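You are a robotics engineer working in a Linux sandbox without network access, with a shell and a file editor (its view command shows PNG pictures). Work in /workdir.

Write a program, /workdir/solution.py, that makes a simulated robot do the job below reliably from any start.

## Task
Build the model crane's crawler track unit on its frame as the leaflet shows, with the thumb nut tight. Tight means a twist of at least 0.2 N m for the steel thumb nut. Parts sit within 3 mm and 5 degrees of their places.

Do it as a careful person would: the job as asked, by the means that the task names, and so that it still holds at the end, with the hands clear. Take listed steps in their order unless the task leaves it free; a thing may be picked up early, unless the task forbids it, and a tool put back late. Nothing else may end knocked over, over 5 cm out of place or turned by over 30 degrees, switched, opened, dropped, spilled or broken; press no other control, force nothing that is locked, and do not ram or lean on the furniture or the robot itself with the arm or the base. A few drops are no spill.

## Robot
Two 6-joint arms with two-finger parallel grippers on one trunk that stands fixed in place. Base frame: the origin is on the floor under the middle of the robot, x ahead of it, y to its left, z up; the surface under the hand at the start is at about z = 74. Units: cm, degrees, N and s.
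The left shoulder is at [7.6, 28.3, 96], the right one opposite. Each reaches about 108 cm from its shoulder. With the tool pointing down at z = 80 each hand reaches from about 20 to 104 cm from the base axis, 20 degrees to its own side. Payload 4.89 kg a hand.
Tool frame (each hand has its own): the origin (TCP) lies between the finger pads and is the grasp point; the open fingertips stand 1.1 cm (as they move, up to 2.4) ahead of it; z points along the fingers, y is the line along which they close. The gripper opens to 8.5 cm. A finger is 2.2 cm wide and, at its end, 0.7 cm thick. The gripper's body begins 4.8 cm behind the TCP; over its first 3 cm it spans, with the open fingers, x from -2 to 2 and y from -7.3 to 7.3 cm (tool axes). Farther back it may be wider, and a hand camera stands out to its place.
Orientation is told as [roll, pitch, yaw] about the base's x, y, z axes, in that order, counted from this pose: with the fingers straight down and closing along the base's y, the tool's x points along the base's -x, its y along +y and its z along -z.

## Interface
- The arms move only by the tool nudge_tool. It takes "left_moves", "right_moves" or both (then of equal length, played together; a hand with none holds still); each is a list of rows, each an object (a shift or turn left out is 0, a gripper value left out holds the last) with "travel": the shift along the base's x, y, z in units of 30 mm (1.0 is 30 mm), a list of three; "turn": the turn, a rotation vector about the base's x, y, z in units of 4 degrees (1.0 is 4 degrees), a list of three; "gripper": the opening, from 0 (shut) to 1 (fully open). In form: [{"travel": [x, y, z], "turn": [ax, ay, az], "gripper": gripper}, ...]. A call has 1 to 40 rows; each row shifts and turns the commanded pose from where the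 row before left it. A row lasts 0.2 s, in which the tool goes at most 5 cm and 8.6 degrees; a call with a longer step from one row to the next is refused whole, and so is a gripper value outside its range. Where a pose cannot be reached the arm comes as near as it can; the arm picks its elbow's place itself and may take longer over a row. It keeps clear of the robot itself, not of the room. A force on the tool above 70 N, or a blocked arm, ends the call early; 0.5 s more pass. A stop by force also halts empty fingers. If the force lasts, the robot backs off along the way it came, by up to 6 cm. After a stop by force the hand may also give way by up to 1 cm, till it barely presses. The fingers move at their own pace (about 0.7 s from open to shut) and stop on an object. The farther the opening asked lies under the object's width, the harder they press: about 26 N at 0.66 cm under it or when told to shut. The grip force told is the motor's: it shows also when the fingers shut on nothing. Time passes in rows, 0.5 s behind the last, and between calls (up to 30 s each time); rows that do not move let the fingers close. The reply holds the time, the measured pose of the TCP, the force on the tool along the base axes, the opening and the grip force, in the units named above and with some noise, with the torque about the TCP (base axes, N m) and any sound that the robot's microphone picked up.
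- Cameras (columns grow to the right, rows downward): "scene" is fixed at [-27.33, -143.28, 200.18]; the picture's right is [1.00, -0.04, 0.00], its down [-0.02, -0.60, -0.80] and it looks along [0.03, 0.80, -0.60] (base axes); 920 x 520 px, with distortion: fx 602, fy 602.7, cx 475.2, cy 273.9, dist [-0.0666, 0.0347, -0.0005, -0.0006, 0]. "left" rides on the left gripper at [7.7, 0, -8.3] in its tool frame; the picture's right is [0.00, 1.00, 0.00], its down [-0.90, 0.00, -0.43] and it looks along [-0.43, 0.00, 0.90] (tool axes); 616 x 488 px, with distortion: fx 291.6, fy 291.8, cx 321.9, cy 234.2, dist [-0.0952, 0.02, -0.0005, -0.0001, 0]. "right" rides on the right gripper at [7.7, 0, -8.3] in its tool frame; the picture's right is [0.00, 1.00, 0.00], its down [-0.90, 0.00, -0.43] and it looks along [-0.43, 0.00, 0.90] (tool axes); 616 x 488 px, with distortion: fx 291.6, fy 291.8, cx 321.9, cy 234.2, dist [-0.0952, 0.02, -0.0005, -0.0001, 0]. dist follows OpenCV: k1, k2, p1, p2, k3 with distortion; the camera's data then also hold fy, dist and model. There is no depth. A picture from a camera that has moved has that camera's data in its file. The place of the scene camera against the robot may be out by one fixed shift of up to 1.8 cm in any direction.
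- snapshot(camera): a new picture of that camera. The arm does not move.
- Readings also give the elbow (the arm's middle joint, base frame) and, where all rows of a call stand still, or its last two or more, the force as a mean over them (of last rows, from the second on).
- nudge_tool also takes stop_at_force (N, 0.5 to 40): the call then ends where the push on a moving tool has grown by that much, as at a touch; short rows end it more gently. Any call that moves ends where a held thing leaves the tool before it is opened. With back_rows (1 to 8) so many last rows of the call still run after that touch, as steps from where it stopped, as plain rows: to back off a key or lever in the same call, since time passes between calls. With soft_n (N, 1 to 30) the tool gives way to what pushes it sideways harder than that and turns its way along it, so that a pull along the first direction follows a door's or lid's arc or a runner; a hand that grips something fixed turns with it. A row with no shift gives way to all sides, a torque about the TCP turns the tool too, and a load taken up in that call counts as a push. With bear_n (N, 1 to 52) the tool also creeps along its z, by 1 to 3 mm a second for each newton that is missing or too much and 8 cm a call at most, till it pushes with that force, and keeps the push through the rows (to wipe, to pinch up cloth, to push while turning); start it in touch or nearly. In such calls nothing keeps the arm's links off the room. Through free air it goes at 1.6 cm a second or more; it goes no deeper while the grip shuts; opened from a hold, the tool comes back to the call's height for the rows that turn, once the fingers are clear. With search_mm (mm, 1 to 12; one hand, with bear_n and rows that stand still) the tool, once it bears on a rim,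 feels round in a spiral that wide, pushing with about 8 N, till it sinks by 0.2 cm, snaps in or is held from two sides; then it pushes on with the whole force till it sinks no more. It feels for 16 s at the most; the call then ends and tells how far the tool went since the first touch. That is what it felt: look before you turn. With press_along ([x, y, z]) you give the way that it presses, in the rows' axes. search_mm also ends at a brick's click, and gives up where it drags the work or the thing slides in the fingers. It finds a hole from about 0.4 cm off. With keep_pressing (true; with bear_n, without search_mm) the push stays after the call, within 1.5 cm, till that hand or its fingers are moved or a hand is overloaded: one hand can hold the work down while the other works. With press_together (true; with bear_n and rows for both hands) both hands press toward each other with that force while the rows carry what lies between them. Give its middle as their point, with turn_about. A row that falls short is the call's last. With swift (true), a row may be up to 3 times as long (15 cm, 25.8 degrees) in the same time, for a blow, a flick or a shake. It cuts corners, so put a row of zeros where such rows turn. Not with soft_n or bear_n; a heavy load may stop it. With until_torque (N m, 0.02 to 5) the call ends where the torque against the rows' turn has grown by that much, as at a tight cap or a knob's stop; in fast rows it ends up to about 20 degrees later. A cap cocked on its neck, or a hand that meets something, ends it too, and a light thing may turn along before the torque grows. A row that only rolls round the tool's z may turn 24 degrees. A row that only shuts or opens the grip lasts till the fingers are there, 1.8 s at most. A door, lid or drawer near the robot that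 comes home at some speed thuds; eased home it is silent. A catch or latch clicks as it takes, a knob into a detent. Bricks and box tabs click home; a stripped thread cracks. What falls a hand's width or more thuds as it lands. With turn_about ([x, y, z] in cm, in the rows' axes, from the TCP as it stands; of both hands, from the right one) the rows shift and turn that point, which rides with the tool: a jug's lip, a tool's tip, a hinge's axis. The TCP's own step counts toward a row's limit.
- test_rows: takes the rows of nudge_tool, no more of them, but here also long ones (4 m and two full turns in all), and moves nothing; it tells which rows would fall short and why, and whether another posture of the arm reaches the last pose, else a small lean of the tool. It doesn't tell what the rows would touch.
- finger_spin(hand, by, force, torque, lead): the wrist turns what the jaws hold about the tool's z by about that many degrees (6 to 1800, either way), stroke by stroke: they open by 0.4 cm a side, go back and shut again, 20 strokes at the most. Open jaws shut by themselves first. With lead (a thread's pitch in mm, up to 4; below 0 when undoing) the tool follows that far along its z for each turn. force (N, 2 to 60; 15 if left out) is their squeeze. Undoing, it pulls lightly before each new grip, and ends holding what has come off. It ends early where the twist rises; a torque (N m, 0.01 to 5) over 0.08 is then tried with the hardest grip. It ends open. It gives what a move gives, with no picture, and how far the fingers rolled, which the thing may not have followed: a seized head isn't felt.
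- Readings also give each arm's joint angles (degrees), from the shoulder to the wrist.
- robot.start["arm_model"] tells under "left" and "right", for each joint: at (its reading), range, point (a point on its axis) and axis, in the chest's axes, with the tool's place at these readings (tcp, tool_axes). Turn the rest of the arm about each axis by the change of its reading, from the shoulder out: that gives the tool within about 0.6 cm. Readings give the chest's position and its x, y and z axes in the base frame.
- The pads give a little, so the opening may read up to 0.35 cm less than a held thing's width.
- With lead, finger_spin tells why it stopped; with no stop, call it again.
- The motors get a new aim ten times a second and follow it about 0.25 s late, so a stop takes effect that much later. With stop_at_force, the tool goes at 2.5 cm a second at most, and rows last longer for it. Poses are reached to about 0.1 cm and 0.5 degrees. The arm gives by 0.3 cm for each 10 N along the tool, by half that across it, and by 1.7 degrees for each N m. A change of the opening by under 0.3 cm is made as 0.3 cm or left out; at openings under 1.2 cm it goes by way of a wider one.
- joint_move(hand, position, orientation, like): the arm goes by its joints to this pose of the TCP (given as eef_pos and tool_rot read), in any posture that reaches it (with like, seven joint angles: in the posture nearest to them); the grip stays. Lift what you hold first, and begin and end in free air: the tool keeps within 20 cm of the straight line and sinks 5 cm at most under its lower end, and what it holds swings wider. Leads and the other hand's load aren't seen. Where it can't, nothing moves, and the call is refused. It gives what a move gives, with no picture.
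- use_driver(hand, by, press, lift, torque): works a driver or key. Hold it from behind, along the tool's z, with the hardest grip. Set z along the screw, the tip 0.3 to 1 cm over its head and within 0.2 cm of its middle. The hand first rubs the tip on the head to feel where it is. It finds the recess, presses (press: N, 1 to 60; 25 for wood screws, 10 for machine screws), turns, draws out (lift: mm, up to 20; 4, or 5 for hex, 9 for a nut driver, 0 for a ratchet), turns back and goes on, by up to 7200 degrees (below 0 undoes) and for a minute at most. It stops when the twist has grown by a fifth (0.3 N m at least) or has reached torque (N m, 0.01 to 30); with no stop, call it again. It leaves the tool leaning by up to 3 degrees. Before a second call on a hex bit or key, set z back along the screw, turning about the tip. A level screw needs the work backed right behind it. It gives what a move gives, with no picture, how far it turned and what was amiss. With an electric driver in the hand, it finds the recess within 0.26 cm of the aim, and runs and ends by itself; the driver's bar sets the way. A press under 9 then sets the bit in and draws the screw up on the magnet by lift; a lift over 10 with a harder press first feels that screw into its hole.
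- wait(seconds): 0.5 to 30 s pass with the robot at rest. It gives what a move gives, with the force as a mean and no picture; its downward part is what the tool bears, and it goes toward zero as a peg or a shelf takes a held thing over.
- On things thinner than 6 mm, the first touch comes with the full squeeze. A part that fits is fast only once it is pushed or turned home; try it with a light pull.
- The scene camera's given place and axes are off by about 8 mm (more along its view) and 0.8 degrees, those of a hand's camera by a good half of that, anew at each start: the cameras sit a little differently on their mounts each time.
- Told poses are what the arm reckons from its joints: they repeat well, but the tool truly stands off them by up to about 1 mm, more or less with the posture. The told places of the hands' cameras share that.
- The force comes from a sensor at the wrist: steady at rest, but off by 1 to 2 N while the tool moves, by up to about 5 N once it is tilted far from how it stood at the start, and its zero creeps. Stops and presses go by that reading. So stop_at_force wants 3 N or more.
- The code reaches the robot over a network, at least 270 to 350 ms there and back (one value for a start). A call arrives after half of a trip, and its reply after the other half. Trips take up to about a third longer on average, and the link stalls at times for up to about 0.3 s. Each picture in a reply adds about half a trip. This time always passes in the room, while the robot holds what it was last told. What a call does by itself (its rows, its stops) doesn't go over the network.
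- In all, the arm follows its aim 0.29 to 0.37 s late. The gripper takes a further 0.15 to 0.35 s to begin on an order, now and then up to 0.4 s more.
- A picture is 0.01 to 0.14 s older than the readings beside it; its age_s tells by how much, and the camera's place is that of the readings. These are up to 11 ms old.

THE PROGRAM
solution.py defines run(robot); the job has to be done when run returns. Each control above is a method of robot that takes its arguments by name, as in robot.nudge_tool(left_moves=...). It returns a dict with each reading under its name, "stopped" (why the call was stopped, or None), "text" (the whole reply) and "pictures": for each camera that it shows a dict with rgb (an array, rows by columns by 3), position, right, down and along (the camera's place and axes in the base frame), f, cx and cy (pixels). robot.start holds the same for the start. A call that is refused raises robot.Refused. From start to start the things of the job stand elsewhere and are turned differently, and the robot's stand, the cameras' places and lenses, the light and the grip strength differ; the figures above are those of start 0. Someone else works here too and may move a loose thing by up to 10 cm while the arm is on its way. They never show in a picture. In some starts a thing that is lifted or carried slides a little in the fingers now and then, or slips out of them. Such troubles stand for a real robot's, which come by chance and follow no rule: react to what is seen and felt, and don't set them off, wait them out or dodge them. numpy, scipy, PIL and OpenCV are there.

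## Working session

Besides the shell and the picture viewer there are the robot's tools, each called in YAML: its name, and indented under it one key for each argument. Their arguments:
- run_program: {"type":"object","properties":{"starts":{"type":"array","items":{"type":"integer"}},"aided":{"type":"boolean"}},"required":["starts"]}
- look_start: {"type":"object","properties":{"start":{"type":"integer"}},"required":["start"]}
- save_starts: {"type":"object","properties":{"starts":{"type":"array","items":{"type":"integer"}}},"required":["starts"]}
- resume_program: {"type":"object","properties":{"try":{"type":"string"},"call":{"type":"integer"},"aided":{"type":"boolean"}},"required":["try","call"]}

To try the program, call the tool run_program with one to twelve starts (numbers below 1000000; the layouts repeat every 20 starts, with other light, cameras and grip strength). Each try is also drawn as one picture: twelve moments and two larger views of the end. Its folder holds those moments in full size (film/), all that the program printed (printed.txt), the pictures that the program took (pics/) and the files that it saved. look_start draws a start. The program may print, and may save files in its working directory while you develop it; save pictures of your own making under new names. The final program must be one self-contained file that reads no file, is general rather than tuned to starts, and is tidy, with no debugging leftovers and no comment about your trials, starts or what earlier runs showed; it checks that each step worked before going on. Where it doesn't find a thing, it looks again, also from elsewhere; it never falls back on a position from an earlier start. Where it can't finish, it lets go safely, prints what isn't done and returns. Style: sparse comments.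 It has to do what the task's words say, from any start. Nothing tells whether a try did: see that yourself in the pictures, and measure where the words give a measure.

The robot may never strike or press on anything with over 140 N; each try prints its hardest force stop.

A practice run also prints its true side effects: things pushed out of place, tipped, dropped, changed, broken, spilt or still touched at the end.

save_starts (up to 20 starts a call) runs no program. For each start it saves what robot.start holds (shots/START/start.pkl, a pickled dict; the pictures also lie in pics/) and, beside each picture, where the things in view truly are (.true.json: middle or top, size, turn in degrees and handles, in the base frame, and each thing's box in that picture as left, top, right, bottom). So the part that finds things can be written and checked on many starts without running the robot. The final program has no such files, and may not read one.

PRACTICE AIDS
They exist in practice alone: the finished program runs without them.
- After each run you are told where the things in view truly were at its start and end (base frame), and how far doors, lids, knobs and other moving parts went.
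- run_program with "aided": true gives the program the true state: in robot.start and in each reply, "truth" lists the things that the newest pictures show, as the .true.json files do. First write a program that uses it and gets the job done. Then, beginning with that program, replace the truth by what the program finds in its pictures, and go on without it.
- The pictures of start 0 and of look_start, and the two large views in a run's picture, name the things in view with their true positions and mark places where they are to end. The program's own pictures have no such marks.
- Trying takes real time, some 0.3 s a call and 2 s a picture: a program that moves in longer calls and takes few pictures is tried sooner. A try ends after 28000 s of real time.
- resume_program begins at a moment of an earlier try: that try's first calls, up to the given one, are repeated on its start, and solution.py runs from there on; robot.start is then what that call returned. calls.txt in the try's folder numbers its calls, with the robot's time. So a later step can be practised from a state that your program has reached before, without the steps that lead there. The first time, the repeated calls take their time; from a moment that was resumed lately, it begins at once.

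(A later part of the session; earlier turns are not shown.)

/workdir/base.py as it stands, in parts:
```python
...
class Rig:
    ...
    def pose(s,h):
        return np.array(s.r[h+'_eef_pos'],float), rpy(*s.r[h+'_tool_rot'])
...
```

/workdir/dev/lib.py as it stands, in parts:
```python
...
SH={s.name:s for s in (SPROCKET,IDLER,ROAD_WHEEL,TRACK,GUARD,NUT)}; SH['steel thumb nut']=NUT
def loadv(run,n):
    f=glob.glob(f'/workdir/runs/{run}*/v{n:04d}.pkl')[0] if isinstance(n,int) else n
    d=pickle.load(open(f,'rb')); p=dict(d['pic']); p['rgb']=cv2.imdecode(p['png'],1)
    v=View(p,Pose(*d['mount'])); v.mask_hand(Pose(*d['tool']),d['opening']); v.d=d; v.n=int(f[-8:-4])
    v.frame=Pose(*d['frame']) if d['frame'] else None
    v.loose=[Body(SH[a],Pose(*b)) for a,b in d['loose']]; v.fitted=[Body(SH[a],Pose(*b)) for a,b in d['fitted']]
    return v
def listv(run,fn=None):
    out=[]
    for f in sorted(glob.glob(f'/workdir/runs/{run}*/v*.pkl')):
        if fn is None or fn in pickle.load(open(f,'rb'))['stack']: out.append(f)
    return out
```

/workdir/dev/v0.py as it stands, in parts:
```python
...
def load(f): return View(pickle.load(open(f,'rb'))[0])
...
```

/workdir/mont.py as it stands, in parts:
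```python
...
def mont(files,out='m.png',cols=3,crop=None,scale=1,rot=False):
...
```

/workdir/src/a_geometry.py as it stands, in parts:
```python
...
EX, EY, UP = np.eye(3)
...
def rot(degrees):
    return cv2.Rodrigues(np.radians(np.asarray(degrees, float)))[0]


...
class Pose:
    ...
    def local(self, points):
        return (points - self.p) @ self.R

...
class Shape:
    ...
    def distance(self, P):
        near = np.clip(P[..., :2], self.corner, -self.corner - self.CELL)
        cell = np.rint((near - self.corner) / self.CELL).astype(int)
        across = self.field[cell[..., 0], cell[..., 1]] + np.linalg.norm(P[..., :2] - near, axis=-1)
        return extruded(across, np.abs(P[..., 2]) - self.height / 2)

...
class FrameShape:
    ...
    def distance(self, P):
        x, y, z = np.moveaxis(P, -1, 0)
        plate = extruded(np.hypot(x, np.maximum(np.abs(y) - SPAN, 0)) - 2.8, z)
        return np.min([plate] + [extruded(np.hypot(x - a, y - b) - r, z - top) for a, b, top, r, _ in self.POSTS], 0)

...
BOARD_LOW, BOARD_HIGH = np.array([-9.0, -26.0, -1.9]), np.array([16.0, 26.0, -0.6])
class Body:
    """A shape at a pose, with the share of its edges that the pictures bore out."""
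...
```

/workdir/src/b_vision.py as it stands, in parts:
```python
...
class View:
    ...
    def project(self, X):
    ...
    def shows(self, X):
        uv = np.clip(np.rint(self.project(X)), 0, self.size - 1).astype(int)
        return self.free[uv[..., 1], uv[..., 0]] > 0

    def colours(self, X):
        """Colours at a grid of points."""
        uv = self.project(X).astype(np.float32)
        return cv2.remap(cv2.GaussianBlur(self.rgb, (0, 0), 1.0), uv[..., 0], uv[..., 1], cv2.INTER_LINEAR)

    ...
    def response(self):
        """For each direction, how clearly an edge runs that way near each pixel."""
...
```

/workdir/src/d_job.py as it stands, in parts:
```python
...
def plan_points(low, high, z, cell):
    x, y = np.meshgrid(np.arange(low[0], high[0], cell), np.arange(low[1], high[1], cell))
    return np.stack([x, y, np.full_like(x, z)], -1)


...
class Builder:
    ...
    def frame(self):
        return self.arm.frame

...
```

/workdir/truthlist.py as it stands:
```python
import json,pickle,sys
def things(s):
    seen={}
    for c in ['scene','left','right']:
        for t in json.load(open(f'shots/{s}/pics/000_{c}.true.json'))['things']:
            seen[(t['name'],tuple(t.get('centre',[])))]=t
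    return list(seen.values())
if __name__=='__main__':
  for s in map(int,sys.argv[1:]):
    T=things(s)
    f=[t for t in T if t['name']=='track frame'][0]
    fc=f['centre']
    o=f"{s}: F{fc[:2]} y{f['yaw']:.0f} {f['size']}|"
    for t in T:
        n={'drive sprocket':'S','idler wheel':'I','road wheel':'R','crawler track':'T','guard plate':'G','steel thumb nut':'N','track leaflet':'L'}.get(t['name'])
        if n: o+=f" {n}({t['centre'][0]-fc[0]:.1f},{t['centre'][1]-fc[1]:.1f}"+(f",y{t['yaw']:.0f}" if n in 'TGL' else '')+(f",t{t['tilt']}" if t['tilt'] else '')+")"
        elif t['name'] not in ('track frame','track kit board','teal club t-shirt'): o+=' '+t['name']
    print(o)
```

```bash
cd /workdir && cat src/d_job.py; cat build.py dev/hooks.py dev/x_aided.py dev/x_collect.py dev/lib.py
```

```text
# ---------------------------------------------------------------- the job

GUARD_REST = 1.85
PITCH = 0.1

# Shape, its middle in the frame, and the height of the frame's top that it first meets.
STEPS = [(SPROCKET, (0, SPAN, 0.9), 2.5), (IDLER, (0, -SPAN, 0.9), 2.5),
         (ROAD_WHEEL, (-0.5, 2.1, 0.9), 1.7), (ROAD_WHEEL, (-0.5, -2.1, 0.9), 1.7),
         (TRACK, (0, 0, 0.9), 1.8), (GUARD, (0.5, 0, GUARD_REST + 0.4), 3.8),
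         (NUT, (1.1, 0, GUARD_REST + 1.5), 3.8)]


def classify(rgb):
    hue, sat, val = np.moveaxis(cv2.cvtColor(rgb.astype(np.float32) / 255, cv2.COLOR_RGB2HSV), -1, 0)
    return {"wood": (hue > 24) & (hue < 55) & (sat > 0.2) & (sat < 0.65) & (val > 0.3),
            "green": (hue > 85) & (hue < 160) & (sat > 0.15) & (val > 0.1)}


def outlines(mask):
    return cv2.findContours(mask.astype(np.uint8), cv2.RETR_EXTERNAL, cv2.CHAIN_APPROX_NONE)[0]


def plan_points(low, high, z, cell):
    x, y = np.meshgrid(np.arange(low[0], high[0], cell), np.arange(low[1], high[1], cell))
    return np.stack([x, y, np.full_like(x, z)], -1)


def spot_frame(view, height):
    low, cell = np.array([15.0, -70.0]), 0.2
    P = plan_points(low, (115, 70), height, cell)
    shown, masks = view.shows(P), classify(view.colours(P))
    found = []
    for outline in outlines(masks["green"] & shown):
        middle, size, angle = cv2.minAreaRect(outline)
        around = cv2.drawContours(np.zeros(shown.shape, np.uint8), [outline], 0, 1, 20) > 0
        if 15.5 < max(size) * cell < 21.5 and 4.5 < min(size) * cell < 8 and masks["wood"][around].mean() > 0.25:
            yaw = angle + (90 if size[0] > size[1] else 0)
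            poses = [Pose([*(low + cell * np.array(middle)), height + z], rot(UP * (yaw + a)))
                     for z in np.arange(-3, 3.1, 0.4) for a in (-2, -1, 0, 1, 2)]
            rough = search(FRAME, poses, grid(2.0, 0.12), [view], 1)[0].pose
            sides = [Body(FRAME, rough.turned(UP * a)) for a in (0, 180)]
            found += [refine(side, [view], sigma=np.array([1, 1, 1, 0.1, 0.1, 3])) for side in sides]
    return best(found) if found and best(found).score > 0.5 else None


class Builder:
    def __init__(self, robot):
        self.robot = robot
        self.arms = [Arm(robot, side) for side in ("left", "right")]
        self.arm = None
        self.loose = []
        self.fitted = []

    @property
    def frame(self):
        return self.arm.frame

    def bodies(self, but=None):
        return [Body(FRAME, self.frame)] + [b for b in self.fitted + self.loose if b is not but]

    def use(self, arm):
        for other in self.arms:
            if other is not arm and np.linalg.norm(other.aim.p - other.rest.p) > 2:
                other.go(Pose([*other.aim.p[:2], max(other.aim.p[2], other.rest.p[2] - 10)], other.aim.R), other.rest)
        self.arm = arm

    def nearest_arm(self, *points):
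        return min(self.arms, key=lambda arm: max(np.linalg.norm((p - arm.shoulder)[:2]) for p in points))

    # ------------------------------------------------------------ room to move

    def room(self, P, but=None):
        """Distance from the points to the table, the board and the parts."""
        Q = self.frame.local(P)
        low = P[Q[:, 2] < 6.5]
        parts = [body.distance(low).min() for body in self.bodies(but)] if len(low) else []
        return min(Q[:, 2].min() - BOARD_LOW[2], box_distance(Q, BOARD_LOW, BOARD_HIGH).min(), *parts)

    def overhang(self, P):
        """How far the points reach out behind and beside the board, where tall things stand."""
        x, y, z = self.frame.local(P).T
        z = z - BOARD_LOW[2]
        behind = x - BOARD_HIGH[0] - 0.45 * z - 0.5
        beside = np.minimum(np.abs(y) - BOARD_HIGH[1] - 0.5 * z - 3.5, 15 - z)
        return max(0.0, behind.max(), 0.5 * beside.max())

    def awkwardness(self, tool, hand, but=None):
        if not self.arm.reaches(tool):
            return np.inf
        P = tool(hand)
        room = self.room(P, but)
        if room < 0.05:
            return np.inf
        tips = P[hand[:, 2] > 0.5] + UP * 0.7
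        squeeze = max(0, 0.8 - self.room(tips, but)) + max(0, 1.5 - self.room(tool(WRIST), but))
        turn = abs(self.arm.angles(tool)[0] - bearing(self.arm.stretch(tool)))
        return 100 * squeeze + 40 * self.overhang(P) + 0.05 * turn + 0.5 * max(0, turn - 125)

    def travel(self, goal, opening=None):
        """Takes the empty hand over everything to the goal."""
        arm, top = self.arm, self.frame.p[2] + 7.5
        route = [Pose([*pose.p[:2], max(pose.p[2], top)], pose.R) for pose in (arm.aim, goal)]
        return arm.go(*route, goal, opening=opening)

    # ------------------------------------------------------------ finding things

    def find_frame(self, height=76.0):
        P = plan_points((30, -50), (100, 50), height, 0.5)
        wood = np.zeros(P.shape[:2], bool)
        for arm in self.arms:
            view = View(self.robot.start["pictures"][arm.side])
            wood |= classify(view.colours(P))["wood"] & view.shows(P)
        targets = [np.array([x, y, height]) for x in (58, 72) for y in (0, 25, -25)]
        if wood.sum() > 200:
            targets.insert(0, np.array([np.percentile(P[wood][:, 0], 30), np.median(P[wood][:, 1]), height]))
        for target in targets:
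            self.use(self.nearest_arm(target))
            self.arm.go(self.arm.viewpoint(target, 30, TOOL_DOWN, 8))
            frame = spot_frame(self.arm.look(), height)
            if frame:
                return frame.pose
        raise Stuck("the frame was not found")

    def calibrate(self, arm, frame):
        self.use(arm)
        ahead = bearing(frame.p - arm.shoulder)
        across = ahead + wrap(bearing(frame.R[:, 0]) - ahead, 180)
        out = rot(UP * ahead) @ -EY
        plan = [(across, 0 * out, 20, 4), (across, 26 * out, 19, 8), (ahead + 45, 24 * rot(UP * 55) @ out, 19, 12),
                (ahead + 110, 0 * out, 17, 15), (ahead - 110, 0 * out, 17, 15),
                (ahead - 45, 24 * rot(UP * -55) @ out, 19, 12), (across, 0 * out, 16.5, 22)]
        views = []
        for heading, lean, distance, aside in plan:
            arm.go(arm.viewpoint(frame.p, distance, attitude(heading, lean), aside), hold=3)
            views.append(arm.look())
        arm.mount, body = max((calibrate(views, frame.turned(UP * a), Pose(), []) for a in (0, 180)),
                              key=lambda result: result[1].score)
        arm.frame = body.pose
        return body.score > 0.6

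    def close_views(self, target, shape, count=2):
        arm, views = self.arm, []
        ahead = bearing(self.frame.R[:, 0])
        for turn, pitch in ((0, 0), (0, -25), (50, -20), (-50, -20), (110, -15), (-110, -15)):
            R = attitude(ahead + turn) @ rot(EY * pitch)
            for distance in np.arange(20 if shape.is_long else 15.5, 26, 2):
                goal = arm.viewpoint(target, distance, R, 10 if shape.is_long else 18)
                P = goal(hand_points(MAX_OPENING))
                if arm.reaches(goal) and self.room(P) > 1.2 and self.overhang(P) == 0:
                    self.travel(goal, MAX_OPENING)
                    views.append(arm.look())
                    break
            if len(views) == count:
                break
        return views

    def locate(self, body):
        views = self.close_views(body.pose.p, body.shape)
        others = self.bodies(body)
        rough = search(body.shape, [body.pose], grid(1.0, 0.06), views, 1)[0]
        found = refine(rough, views, others)
        if found.pose.tilt < 4:
            level = found.pose.turned(swing(found.pose.R[:, 2], self.frame.R[:, 2]))
            found = refine(Body(body.shape, level), views, others, LEVEL)
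        body.pose, body.score = found.pose, found.score
        return found.score > 0.5

    # ------------------------------------------------------------ picking

    def grips(self, body):
        """Tool poses in the part's axes, each with the part's width there and a cost."""
        shape = body.shape
        width = 2 * shape.half[0]
        turns = (90, 270) if shape.is_long else range(15, 360, 30) if shape is SPROCKET else range(0, 360, 10)
        slants = (0,) if body.pose.tilt < 10 or shape.is_long else (0, 20, -20, 35, -35, 50, -50, 60, -60)
        for turn in turns:
            for slant in slants:
                R = rot(UP * turn) @ rot(EY * slant) @ TOOL_DOWN
                depth = shape.height / 2 - min(0.25, shape.height / 7)
                for slide in (0, 1.5, -1.5, 3, -3) if shape.is_long else (0,):
                    cost = 15 * abs(slide) + (30 + 0.3 * abs(slant) if slant else 0)
                    yield Pose(EY * slide + R[:, 2] * (depth - fingertip(width)), R), width, cost

    def plan_pick(self, body):
        options = []
        for spare, penalty in ((1.2, 0), (0.6, 40)):
            opening = 2 * body.shape.half[0] + spare
            hand = hand_points(opening)
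            for grip, width, cost in self.grips(body):
                tool = body.pose @ grip
                if tool.R[2, 2] < 0 and tool.tilt < 50:
                    cost += penalty + tool.tilt ** 2 / 40 + self.awkwardness(tool, hand, body)
                    options.append((cost, tool, opening))
        cost, tool, opening = min(options, key=lambda option: option[0], default=(np.inf, None, None))
        return (tool, opening) if np.isfinite(cost) else None

    def pick(self, body):
        """Returns the part as it sits in the hand, or None."""
        arm, plan = self.arm, self.plan_pick(body)
        if not plan:
            return None
        tool, opening = plan
        self.travel(tool + -3.0 * tool.R[:, 2], opening)
        seen = refine(body, [arm.look()], self.bodies(body), np.array([0.2, 0.2, 0.01, 0.1, 0.1, 2]))
        if seen.score < 0.5:
            return None
        tool, body.pose = tool + (seen.pose.p - body.pose.p), seen.pose
        if not arm.move(tool, step=0.4, stop_at_force=6):
            return None
        arm.settle(tool, 0.06, 2)
        guess = arm.tool.inverse() @ body.pose
        guess.p[1] = 0
        arm.grip(0)
        arm.move(arm.aim + (UP * 0.3 - 0.6 * tool.R[:, 2]), step=0.4)
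        self.loose.remove(body)
        return self.in_hand(Body(body.shape, guess), arm.look())

    def in_hand(self, held, view):
        """Measures anew how a part sits in the hand."""
        tool = view.tool
        sigma = np.array([0.3, 0.03, 0.05, 0.3, 3, 3])
        body = refine(Body(held.shape, tool @ held.pose), [view], (), sigma, tool.R)
        return Body(held.shape, tool.inverse() @ body.pose, body.score)

    # ------------------------------------------------------------ placing

    def carry(self, held, goal):
        """Takes a held part to the goal, just clear of what lies on the way."""
        arm = self.arm
        points = np.vstack([held.pose(held.shape.hull), hand_points(arm.opening)])
        top = self.frame.p[2] + 4.7
        route = [pose + UP * max(0.0, top - pose(points)[:, 2].min()) for pose in (arm.aim, goal)]
        return arm.go(*route, goal, step=2.0)

    def plan_seat(self, held, middle):
        hand = hand_points(self.arm.opening + 0.8)
        seats = [Pose(middle, rot(UP * a)) for a in range(0, 360, 5 if held.shape.is_round else held.shape.period)]
        costs = [self.awkwardness(self.frame @ seat @ held.pose.inverse(), hand) for seat in seats]
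        return seats[int(np.argmin(costs))] if np.isfinite(min(costs)) else None

    def insert(self, held, middle, entry):
        arm, shape = self.arm, held.shape
        seat = self.plan_seat(held, middle)
        rise = entry - (middle[2] - shape.height / 2)
        self.carry(held, self.frame @ (seat + UP * (rise + 0.6)) @ held.pose.inverse())
        view = arm.look()
        held = self.in_hand(held, view)
        others = self.fitted + [Body(shape, view.tool @ held.pose)]
        frame = refine(Body(FRAME, self.frame), [view], others, np.array([0.05, 0.05, 0.01, 0.02, 0.02, 0.3]), reaches=(3, 2, 1.5))
        home = frame.pose @ seat @ held.pose.inverse()
        arm.move(home + UP * (rise + 0.25), step=0.2)
        arm.settle(home + UP * (rise + 0.25), 0.02)
        if shape is NUT:
            arm.move(arm.aim + UP * -0.8, step=0.05, stop_at_force=4)
            for _ in range(4):
                arm.spin(by=1800, lead=1.0, torque=0.3)
                arm.look()
        else:
            if not arm.move(arm.aim + UP * -(rise + 0.3), step=0.1, stop_at_force=5) and arm.tool.p[2] > home.p[2] + 0.15:
                arm.play([arm.STILL] * 3)
                arm.play([arm.STILL] * 10, bear_n=8, search_mm=2)
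                arm.aim = arm.tool
        arm.grip(2 * shape.half[0] + 0.7)
        arm.go(arm.aim + UP * 5, step=1.0)
        body = Body(shape, frame.pose @ seat)
        refine(body, [arm.look()], self.fitted)
        self.fitted.append(body)

    def build(self):
        frame = self.find_frame()
        for arm in sorted(self.arms, key=lambda arm: arm is not self.arm):
            self.calibrate(arm, frame)
            frame = arm.frame
        for shape, middle, entry in STEPS:
            for attempt in range(2):
                self.survey()
                body = next(b for b in self.loose if b.shape is shape)
                self.use(self.nearest_arm(body.pose.p, frame(middle)))
                held = self.locate(body) and self.pick(body)
                if held:
                    self.insert(held, middle, entry)
                    break


def run(robot):
    Builder(robot).build()
import glob,sys
s=''.join(open(f).read() for f in sorted(glob.glob('/workdir/src/*.py')))
if sys.argv[1:]!=['final']:
    s+=open('/workdir/dev/hooks.py').read()
    for a in sys.argv[1:]: s+=open(f'/workdir/dev/x_{a}.py').read()
compile(s,'solution.py','exec')
open('/workdir/solution.py','w').write(s)

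# ================= dev hooks
import pickle, traceback, time as _time
np.set_printoptions(precision=3, suppress=True, linewidth=200)
_LOG = open('log.txt', 'w')
_S = dict(n=0, truth={}, t=0, depth=0, b=None)
def log(*a): print(f"[{_S['n']} {_S['t']:.0f}]", *a, file=_LOG, flush=True)
def _fmt(x):
    if isinstance(x, Body): return f"{x.shape.name} {_fmt(x.pose)} s={x.score:.2f}"
    if isinstance(x, Pose):
        R = x.R if x.R[2, 2] > 0 else TOOL_DOWN @ x.R
        return f"{x.p} n={np.degrees(R[:2,2]).round(1)} yaw={bearing(R[:,0]):.1f}"
    if isinstance(x, (list, tuple)): return '(' + ', '.join(map(_fmt, x)) + ')'
    if isinstance(x, View): return f"view{getattr(x,'n','')}"
    if isinstance(x, Arm): return x.side
    if isinstance(x, Shape): return x.name
    if isinstance(x, float): return f"{x:.3f}"
    return str(x)
class _Proxy:
    def __init__(s, r):
        s.r = r; s.start = r.start; s.Refused = r.Refused; s._truth(r.start)
    def _truth(s, r):
        by = {}
        for t in r.get('truth') or []: by.setdefault(t['name'], []).append(t)
        _S['truth'].update(by); _S['last'] = by
    def __getattr__(s, name):
        def f(**k):
            _S['n'] += 1
            try: r = getattr(s.r, name)(**k)
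            except s.Refused as e:
                log('REFUSED', name, e); raise
            _S['t'] = r.get('t', _S['t'])
            if name == 'snapshot': s._truth(r)
            elif name == 'test_rows': log('  test_rows', r['text'])
            else:
                h = k.get('hand') or ('left' if 'left_moves' in k else 'right')
                extra = [l for l in r['text'].split('\n') if not l.startswith(('left_', 'right_', 'chest', 't:', 'left joints', 'right joints'))]
                opts = {a: b for a, b in k.items() if not a.endswith('_moves')}
                log('  .', name[:5], h[0], opts or '', r[h + '_eef_pos'], r[h + '_tool_rot'], 'F', r[h + '_wrist_force'], 'M', r[h + '_wrist_torque'], 'w', r[h + '_gripper_width'], r[h + '_grasp_force'], r['stopped'] or '', extra or '')
            return r
        return f
def _trace(owner, name, args=False):
    g = globals()
    fn = getattr(owner, name, None) if owner else g.get(name)
    if fn is None: return
    def w(*a, **k):
        _S['depth'] += 1
        t = _time.process_time()
        try: r = fn(*a, **k)
        finally: _S['depth'] -= 1
        t = _time.process_time() - t
        log(name, _fmt(a[1:]) if args else '', '->', _fmt(r), f'cpu{t:.0f}' if t > 3 else '')
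        return r
    if owner: setattr(owner, name, w)
    else: g[name] = w
_look = Arm.look
def _look2(self):
    v = _look(self); v.n = _S['n']
    pic = dict(png=cv2.imencode('.png', v.rgb)[1], position=v.told.p, right=v.told.R[:, 0], down=v.told.R[:, 1], along=v.told.R[:, 2], f=v.focal[0], fy=v.focal[1], cx=v.centre[0], cy=v.centre[1], dist=v.dist)
    P = lambda p: None if p is None else (p.p, p.R)
    b = _S['b']
    pickle.dump(dict(pic=pic, mount=P(self.mount), tool=P(v.tool), opening=self.opening, frame=P(self.frame), side=self.side, truth=_S.get('last'),
                     loose=[(x.shape.name, P(x.pose)) for x in b.loose], fitted=[(x.shape.name, P(x.pose)) for x in b.fitted],
                     stack=[f.name for f in traceback.extract_stack()[-12:-1] if f.name != 'w']), open(f"v{v.n:04d}.pkl", 'wb'))
    log('  look', self.side[0])
    return v
Arm.look = _look2
_init = Builder.__init__
def _init2(self, robot):
    _init(self, robot); _S['b'] = self
Builder.__init__ = _init2
_run = run
def run(robot):
    try: _run(_Proxy(robot))
    except Exception:
        log(traceback.format_exc()); raise
    finally: log('cpu', _time.process_time())
_NAMES = {'drive sprocket': SPROCKET, 'idler wheel': IDLER, 'road wheel': ROAD_WHEEL, 'crawler track': TRACK, 'guard plate': GUARD, 'steel thumb nut': NUT}
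def _truth_body(t, frame):
    sh = _NAMES[t['name']]; c = np.array(t['centre']); q = frame.local(c)
    R = rot(EY * t['tilt'] * (1 if q[0] > 5 else -1)) @ rot(UP * (t['yaw'] + (90 if sh.is_long else 0)))
    return Body(sh, Pose(c, R))
for _n in ('spot_frame', 'calibrate', 'refine'): _trace(None, _n)
for _n in ('plan_pick', 'in_hand', 'plan_seat', 'locate'): _trace(Builder, _n, True)
_trace(Arm, 'settle', True)
def _survey(self):
    self.robot.snapshot(camera='scene')
    all_ = [_truth_body(t, self.frame) for n in _NAMES for t in _S['truth'].get(n, [])]
    self.loose = [b for b in all_ if not (abs(self.frame.local(b.pose.p)[:2]) < (2, 7)).all()]
Builder.survey = _survey
def _run(robot):
    self=Builder(robot)
    frame = self.find_frame()
    for arm in sorted(self.arms, key=lambda arm: arm is not self.arm):
        self.calibrate(arm, frame)
        frame = arm.frame
    def overview():
        spots=[frame([x,y,26.5]) for y,xs in ((-18,(-10,4)),(0,(4,-10)),(18,(-10,4))) for x in xs]
        if self.nearest_arm(spots[0]) is not self.arm: spots.reverse()
        for s in spots:
            self.use(self.nearest_arm(s))
            self.travel(self.arm.viewpoint(s,0,attitude(bearing(frame.R[:,0]))),MAX_OPENING)
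            self.arm.look()
            for n,ts in _S['last'].items():
                for t in ts: allt[(n,tuple(t['centre']))]=t
    allt={}
    overview()
    pickle.dump(list(allt.values()),open('truth.pkl','wb'))
    self.loose=[_truth_body(t,frame) for t in allt.values() if t['name'] in _NAMES]
    for b in sorted(self.loose,key=lambda b:b.pose.p[1]):
        if b.pose.tilt>5 or b.shape is NUT:
            self.use(self.nearest_arm(b.pose.p))
            log('CLOSE',_fmt(b),_fmt(self.close_views(b.pose.p,b.shape,4 if b.pose.tilt>80 else 2)))
    self.use(None)
import glob,pickle,sys,time,json
sys.path.insert(0,'/workdir')
from mont import mont
for _f in sorted(glob.glob('/workdir/src/*.py')): exec(compile(open(_f).read(),_f,'exec'))
np.set_printoptions(precision=3,suppress=True,linewidth=170)
def draw(v,bodies,scale=3,pad=15,full=False,txt=None,size=None,mask=True):
    if isinstance(bodies,Body): bodies=[bodies]
    uv=np.vstack([v.project(b.pose(b.shape.edges(b.pose.local(v.camera.p))[0])) for b in bodies]) if bodies else np.zeros((1,2))
    H,W=v.rgb.shape[:2]
    lo=np.clip(uv.min(0)-pad,0,[W-2,H-2]).astype(int); hi=np.clip(uv.max(0)+pad,lo+2,[W,H]).astype(int)
    if full: lo=np.array([0,0]);hi=np.array([W,H])
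    if size: scale=size/max(hi-lo)
    rgb=v.rgb.copy()
    if mask: rgb[cv2.morphologyEx(v.free,cv2.MORPH_GRADIENT,np.ones((2,2)))>0]=(0,255,255)
    im=cv2.resize(rgb[lo[1]:hi[1],lo[0]:hi[0]],None,fx=scale,fy=scale,interpolation=cv2.INTER_CUBIC)
    for p in (uv-lo+0.5)*scale-0.5: cv2.circle(im,(int(round(p[0]*16)),int(round(p[1]*16))),12,(255,0,255),-1,cv2.LINE_AA,4)
    if txt: cv2.putText(im,txt,(2,12),0,0.42,(0,0,255),1,cv2.LINE_AA)
    return im
SH={s.name:s for s in (SPROCKET,IDLER,ROAD_WHEEL,TRACK,GUARD,NUT)}; SH['steel thumb nut']=NUT
def loadv(run,n):
    f=glob.glob(f'/workdir/runs/{run}*/v{n:04d}.pkl')[0] if isinstance(n,int) else n
    d=pickle.load(open(f,'rb')); p=dict(d['pic']); p['rgb']=cv2.imdecode(p['png'],1)
    v=View(p,Pose(*d['mount'])); v.mask_hand(Pose(*d['tool']),d['opening']); v.d=d; v.n=int(f[-8:-4])
    v.frame=Pose(*d['frame']) if d['frame'] else None
    v.loose=[Body(SH[a],Pose(*b)) for a,b in d['loose']]; v.fitted=[Body(SH[a],Pose(*b)) for a,b in d['fitted']]
    return v
def listv(run,fn=None):
    out=[]
    for f in sorted(glob.glob(f'/workdir/runs/{run}*/v*.pkl')):
        if fn is None or fn in pickle.load(open(f,'rb'))['stack']: out.append(f)
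    return out
```

```bash
cd /workdir && cat mont.py; cat sh.sh; ls runs; python3 truthlist.py $(seq 0 19)
```

```text
import sys,pickle,numpy as np
from PIL import Image, ImageDraw
def load(f):
    if f.endswith('.pkl'):
        p=pickle.load(open(f,'rb')); p=p[0] if isinstance(p,tuple) else p
        return Image.fromarray(p['rgb'])
    return Image.open(f).convert('RGB')
def mont(files,out='m.png',cols=3,crop=None,scale=1,rot=False):
    ims=[]
    for f in files:
        im=load(f) if isinstance(f,str) else (Image.fromarray(f) if isinstance(f,np.ndarray) else f)
        if crop: im=im.crop(crop)
        if rot: im=im.rotate(180)
        if scale!=1: im=im.resize((int(im.width*scale),int(im.height*scale)),Image.LANCZOS)
        if isinstance(f,str): ImageDraw.Draw(im).text((2,2),f[-28:],fill=(255,0,255))
        ims.append(im)
    w=max(i.width for i in ims);h=max(i.height for i in ims)
    W=Image.new('RGB',(w*min(cols,len(ims)),h*((len(ims)+cols-1)//cols)))
    for i,im in enumerate(ims): W.paste(im,((i%cols)*w,(i//cols)*h))
    W.save(out)
#!/bin/bash
# show log range: sh.sh run from to
awk -v a=$2 -v b=$3 '{n=substr($1,2)+0} n>=a&&n<=b' /workdir/runs/$1*/log.txt | sed "s/  */ /g; s/, /,/g; s/ \. nudge//; s/'//g; s/stop_at_force/saf/"
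002_start0
003_start0
004_start0
005_start0
006_start16
006_start7
007_start1
007_start10
007_start15
007_start17
007_start18
007_start19
007_start2
007_start29
007_start3
007_start4
007_start8
007_start9
0: F[57.5, -3.5] y-90 [18.2, 5.6, 4.4]| S(-8.9,1.4) I(9.4,20.8) R(-6.4,22.1) R(-10.0,15.7,t40) T(9.1,6.1,y-84) G(4.5,-16.8,y0) N(-6.6,-12.6) L(27.6,0.2,y-90)
1: F[62.5, 6.5] y-90 [18.2, 5.6, 4.4]| S(-9.9,3.2,t31) I(8.5,18.8) R(-1.1,25.8) R(-10.1,25.2,t38) T(10.5,0.0,y-90) G(4.5,-16.8,y0) N(-7.5,-7.3)
2: F[57.5, 11.5] y-90 [18.2, 5.6, 4.4]| S(-5.3,24.5) I(17.0,-12.9,t30) R(-10.9,6.8,t90) R(-10.2,-4.0,t35) T(10.5,0.0,y-90) G(4.5,-16.8,y0) N(-2.5,-23.2)
3: F[72.5, -3.5] y-90 [18.2, 5.6, 4.4]| S(-10.3,-9.7,t26) I(13.5,16.0) R(-9.9,24.6,t44) R(-6.1,-1.3) T(10.5,0.0,y-90) G(4.5,-16.8,y0) N(-8.1,-20.7)
4: F[57.5, -3.5] y-90 [18.2, 5.6, 4.4]| S(-10.4,13.9,t25) I(9.0,13.8) R(-11.1,-6.2,t90) R(-2.9,25.4) T(10.5,0.0,y-90) G(4.5,-16.8,y0) N(-4.9,-21.1) L(28.5,-2.4,y-88)
5: F[57.5, 6.5] y-90 [18.2, 5.6, 4.4]| S(-9.9,10.4,t32) I(5.7,15.4) R(6.6,22.8) R(-2.9,12.7) T(10.5,0.0,y-90) G(4.5,-16.8,y0) N(-8.7,-6.2) L(30.2,-10.3,y-92)
6: F[62.5, 1.5] y-90 [18.2, 5.6, 4.4]| S(-10.1,23.7,t30) I(8.0,13.5) R(7.1,24.2) R(-7.8,10.0) T(10.5,0.0,y-90) G(4.5,-16.8,y0) N(-7.8,0.6) L(28.9,6.1,y-93)
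7: F[67.5, -3.5] y-90 [18.2, 5.6, 4.4]| S(-6.9,-14.7) I(4.5,15.5) R(-8.0,17.4) R(8.7,22.1) T(10.5,0.0,y-90) G(4.5,-16.8,y0) N(-6.7,-5.8)
8: F[62.5, -8.5] y-90 [18.2, 5.6, 4.4]| S(-10.0,-1.4,t30) I(0.2,13.4) R(11.7,23.5) R(-0.7,22.5) T(13.4,3.0,y-80) G(4.5,-16.8,y0) N(-6.3,9.1) L(29.6,-2.0,y-91)
9: F[62.5, 6.5] y-90 [18.2, 5.6, 4.4]| S(-1.5,13.7) I(7.3,-7.5) R(-6.7,-2.6) R(-0.9,25.0) T(11.5,14.5,y-89) G(4.5,-16.8,y0) N(-10.4,-9.9,t90) L(29.6,-8.2,y-90)
10: F[57.5, 1.5] y-90 [18.2, 5.6, 4.4]| S(-9.9,6.1,t33) I(10.9,17.3) R(-8.5,24.8) R(-8.7,19.4) T(8.8,1.5,y89) G(4.5,-16.8,y0) N(-10.0,-23.4,t44) L(29.6,2.7,y-92)
11: F[62.5, 6.5] y-90 [18.2, 5.6, 4.4]| S(-10.6,16.8,t23) I(13.9,20.4) R(-10.1,24.8,t36) R(-2.6,25.2) T(10.5,0.0,y-90) G(4.5,-16.8,y0) N(-8.8,1.1) L(28.6,0.2,y-91)
12: F[62.5, -3.5] y-90 [18.2, 5.6, 4.4]| S(-7.9,14.5) I(10.7,19.3) R(-10.1,23.1,t36) R(2.0,25.9) T(10.5,0.0,y-90) G(4.5,-16.8,y0) N(-5.5,-18.6)
13: F[67.5, -8.5] y-90 [18.2, 5.6, 4.4]| S(-10.2,-6.5,t27) I(14.1,15.1) R(-4.5,25.8) R(-2.8,15.8) T(10.5,0.0,y-90) G(4.5,-16.8,y0) N(-5.9,7.7) L(28.7,2.2,y-92)
14: F[72.5, 1.5] y-90 [18.2, 5.6, 4.4]| S(-7.8,16.5) I(7.4,14.4) R(0.6,22.2) R(-6.2,10.8) T(10.5,0.0,y-90) G(4.5,-16.8,y0) N(-5.7,-24.1)
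15: F[67.5, 11.5] y-90 [18.2, 5.6, 4.4]| S(-3.3,22.6) I(11.0,20.3) R(-10.0,-6.6,t42) R(-10.1,13.5,t36) T(10.5,0.0,y-90) G(4.5,-16.8,y0) N(-8.1,-15.1)
16: F[57.5, -3.5] y-90 [18.2, 5.6, 4.4]| S(-7.4,-2.8) I(10.8,19.1) R(-1.7,17.8) R(10.0,25.2) T(10.5,0.0,y-90) G(4.5,-16.8,y0) N(-6.9,-13.2) L(29.0,1.6,y-87)
17: F[72.5, -8.5] y-90 [18.2, 5.6, 4.4]| S(-10.1,8.7,t29) I(3.8,18.5) R(-8.9,22.6) R(11.4,22.3) T(10.5,0.0,y-90) G(4.5,-16.8,y0) N(-10.6,-13.5)
18: F[57.5, 1.5] y-90 [18.2, 5.6, 4.4]| S(-0.9,17.1) I(10.4,16.7) R(-10.1,13.2,t38) R(-8.4,23.3) T(12.4,-3.1,y-91) G(4.5,-16.8,y0) N(-10.0,-4.8,t52) L(28.1,-5.9,y-93)
19: F[57.5, 6.5] y-90 [18.2, 5.6, 4.4]| S(-7.2,14.8) I(5.5,19.0) R(-1.1,18.7) R(-4.8,25.3) T(10.5,0.0,y-90) G(4.5,-16.8,y0) N(-10.1,-25.0,t33) L(27.4,6.5,y-90)
```

```bash
cd /workdir/dev && cat > s1.py <<'EOF'
from lib import *
run=sys.argv[1]
vs=[loadv(run,f) for f in listv(run,'overview')]
mont([v.rgb for v in vs],'/workdir/m.png',cols=3)
EOF
sed -i 's#runs/{run}\*/#runs/{run}/#g' lib.py; python3 s1.py 007_start2
```

```text
(no output)
```

View /workdir/m.png

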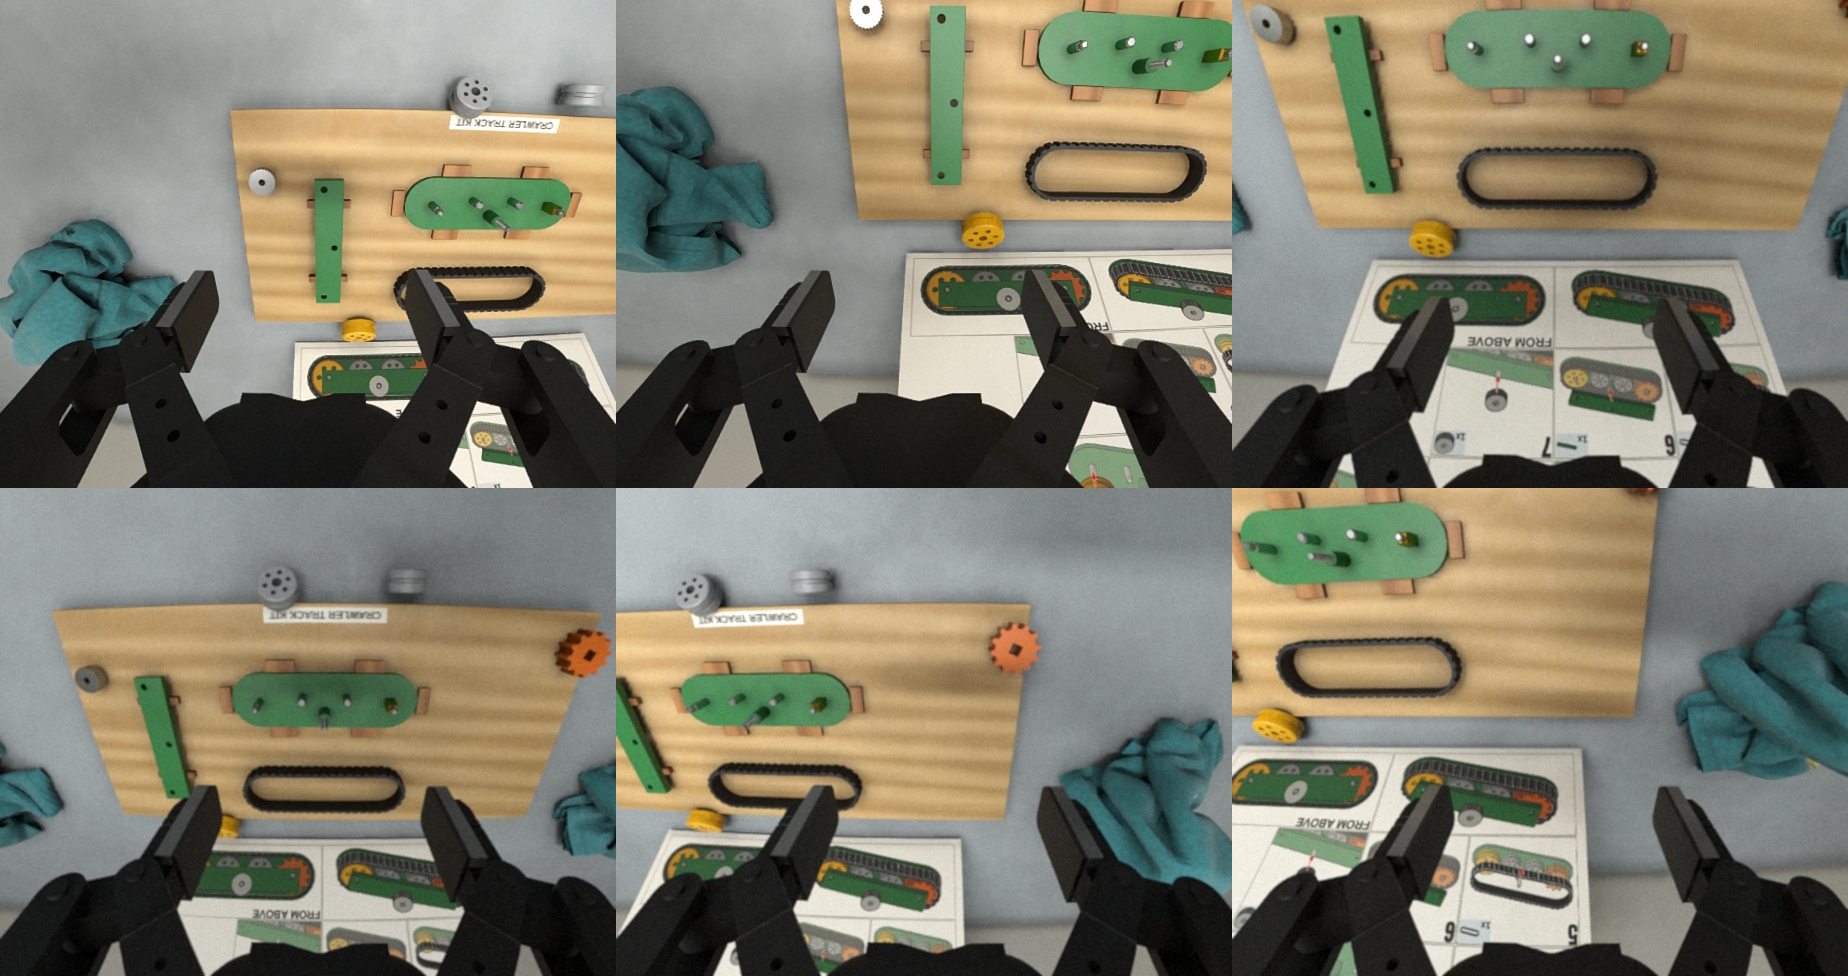

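```bash
cd /workdir/dev && cat >> lib.py <<'EOF'
RUNS7=[f'007_start{n}' for n in (1,2,3,4,8,9,10,15,17,18,19,29)]
def tbody(t,frame):
    sh=SH[t['name']]; c=np.array(t['centre']); q=frame.local(c)
    b=Body(sh,Pose(c,rot(EY*t['tilt']*(1 if q[0]>5 else -1))@rot(UP*(t['yaw']+(90 if sh.is_long else 0))))); b.t=t
    return b
def truth(run,frame):
    return [tbody(t,frame) for t in pickle.load(open(f'/workdir/runs/{run}/truth.pkl','rb')) if t['name'] in SH]
EOF
cat > s2.py <<'EOF'
from lib import *
acc={}
for run in RUNS7:
    for f in listv(run,'overview'):
        v=loadv(run,f)
        P=v.frame(plan_points((-8,-25),(15,25),-0.6,0.5)); c=v.colours(P); 
        wood=np.median(c[v.shows(P)],0)
        gain=np.array([200,162,105.])/wood
        def add(name,P):
            P=P.reshape(1,-1,3); s=v.shows(P)
            if s.mean()>0.8:
                c=np.median(v.colours(P)[s],0)
                acc.setdefault(name,[]).append(np.r_[[cv2.cvtColor((x/255).astype(np.float32).reshape(1,1,3),cv2.COLOR_RGB2HSV)[0,0] for x in (c,c*gain)]].ravel())
        add('wood',P[v.shows(P)])
        add('table',v.frame(plan_points((-16,-10),(-13,10),-1.9,0.5)))
        add('block',v.frame(plan_points((-0.8,9.4),(0.8,9.9),0.0,0.1)))
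        for b in truth(run,v.frame):
            Q=plan_points(-b.shape.half,b.shape.half,0,0.1).reshape(-1,3)
            Q=Q[b.shape.distance(Q)<-0.1]+UP*b.shape.height/2
            add(b.shape.name,b.pose(Q))
np.set_printoptions(precision=2)
for k,a in acc.items():
    print(k,len(a)); print(np.percentile(a,[0,5,50,95,100],axis=0).T)
EOF
python3 s2.py
```

```text
wood 72
[[30.86 32.15 36.23 40.49 42.11]
 [ 0.34  0.36  0.42  0.49  0.52]
 [ 0.55  0.63  0.75  0.92  0.97]
 [36.   36.   36.   36.   36.  ]
 [ 0.47  0.47  0.47  0.47  0.47]
 [ 0.78  0.78  0.78  0.78  0.78]]
table 36
[[ 24.    28.5  186.33 221.87 225.88]
 [  0.     0.01   0.05   0.1    0.11]
 [  0.55   0.6    0.73   0.88   0.92]
 [ 56.99  58.79  68.78  84.73  89.3 ]
 [  0.03   0.03   0.05   0.08   0.08]
 [  0.63   0.65   0.72   0.77   0.79]]
block 60
[[22.19 24.72 27.23 30.33 30.72]
 [ 0.37  0.41  0.5   0.56  0.6 ]
 [ 0.54  0.59  0.72  0.87  0.98]
 [25.08 25.8  28.27 30.1  30.6 ]
 [ 0.48  0.48  0.53  0.57  0.58]
 [ 0.64  0.67  0.76  0.83  0.91]]
drive sprocket 32
[[19.41 19.61 22.37 25.73 26.07]
 [ 0.48  0.53  0.74  0.84  0.86]
 [ 0.68  0.7   0.89  1.    1.  ]
 [20.5  20.9  23.03 25.73 26.97]
 [ 0.52  0.57  0.78  0.84  0.85]
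 [ 0.72  0.8   0.89  0.98  0.99]]
guard plate 48
[[103.26 113.29 127.05 135.61 137.  ]
 [  0.28   0.28   0.43   0.48   0.51]
 [  0.41   0.44   0.53   0.64   0.7 ]
 [103.84 104.84 118.92 124.57 126.03]
 [  0.32   0.32   0.42   0.47   0.48]
 [  0.46   0.5    0.58   0.63   0.64]]
thumb nut 30
[[  0.     0.    46.02 223.   224.  ]
 [  0.     0.     0.05   0.12   0.2 ]
 [  0.25   0.28   0.64   1.     1.  ]
 [ 34.13  40.14  54.05 206.55 241.41]
 [  0.02   0.05   0.07   0.17   0.17]
 [  0.28   0.32   0.62   1.06   1.09]]
crawler track 48
[[ 17.14  24.44  33.62 230.61 345.  ]
 [  0.05   0.06   0.16   0.32   0.4 ]
 [  0.2    0.21   0.3    0.44   0.47]
 [ 28.56  29.96  34.96  40.67  46.08]
 [  0.17   0.2    0.26   0.36   0.39]
 [  0.24   0.26   0.32   0.43   0.51]]
idler wheel 51
[[38.27 39.83 43.41 54.24 56.55]
 [ 0.44  0.54  0.72  0.86  0.87]
 [ 0.64  0.76  0.93  1.    1.  ]
 [38.36 38.79 42.09 54.73 58.5 ]
 [ 0.53  0.57  0.74  0.87  0.88]
 [ 0.8   0.83  0.94  1.03  1.15]]
road wheel 65
[[  0.     1.71 120.   240.   330.  ]
 [  0.01   0.01   0.04   0.11   0.13]
 [  0.39   0.51   0.64   0.85   0.91]
 [ 33.93  37.38  46.83  60.77  63.08]
 [  0.03   0.04   0.08   0.13   0.15]
 [  0.46   0.53   0.65   0.77   0.78]]
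```

```bash
cd /workdir/dev && cat > s3.py <<'EOF'
from lib import *
WOOD=np.array([200.,162.,105.])
def classify(rgb):
    hue, sat, val = np.moveaxis(cv2.cvtColor(rgb.astype(np.float32) / 255, cv2.COLOR_RGB2HSV), -1, 0)
    return {"wood": (hue > 24) & (hue < 55) & (sat > 0.25) & (sat < 0.65) & (val > 0.3),
            "green": (hue > 85) & (hue < 160) & (sat > 0.15) & (val > 0.1),
            "orange": (hue > 8) & (hue < 30) & (sat > np.where(hue < 25, 0.45, 0.68)),
            "yellow": (hue > 35) & (hue < 65) & (sat > np.where(hue > 42, 0.5, 0.65)) & (val > 0.4),
            "black": (val < 0.5) & (sat < 0.45) & (np.abs(hue - 140) > 60),
            "grey": (sat < 0.3) & (val > 0.2)}
def ground(Q):
    on=(Q[...,:2]>BOARD_LOW[:2]).all(-1)&(Q[...,:2]<BOARD_HIGH[:2]).all(-1)
    return np.where(on,BOARD_HIGH[2],BOARD_LOW[2])
CELL=0.2
def plan(views,frame):
    Q=plan_points((-30,-45),(22,45),0,CELL); Q[...,2]=ground(Q)+0.9
    P=frame(Q); total={}; count=np.zeros(Q.shape[:2])
    for v in views:
        shown=v.shows(P); rgb=v.colours(P)
        wood=classify(rgb)['wood']&shown
        if wood.sum()>500: rgb=rgb*WOOD/np.median(rgb[wood],0)
        m=classify(rgb)
        uv=v.project(P).astype(np.float32)
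        e=cv2.remap(v.response.max(0).astype(np.float32),uv[...,0],uv[...,1],cv2.INTER_LINEAR)
        near=cv2.dilate(e,np.ones((3,3)))>0.4
        m['grey']&=near; m['black']&=near
        for k in m: total[k]=total.get(k,0)+(m[k]&shown)*1.0
        count+=shown
    return Q,{k:t/np.maximum(count,1.5) for k,t in total.items()}
if __name__=='__main__':
  ims=[]
  for run in RUNS7:
    vs=[loadv(run,f) for f in listv(run,'overview')]
    t=time.time();Q,m=plan(vs,vs[0].frame);print(time.time()-t)
    im=sum(m[k][...,None]*np.array(c) for k,c in dict(green=(0,150,0),orange=(255,60,0),yellow=(255,255,0),black=(60,60,255),grey=(255,255,255),wood=(40,30,10)).items())
    ims.append(np.clip(im,0,255).astype(np.uint8)[50:])
  mont(ims,'/workdir/m.png',cols=3)
EOF
python3 s3.py
```

```text
1.593233346939087
1.3891611099243164
1.3681631088256836
1.3562331199645996
1.370826244354248
1.3248724937438965
1.323528528213501
1.2805802822113037
1.2398529052734375
1.2259674072265625
1.346674919128418
1.3379333019256592
```

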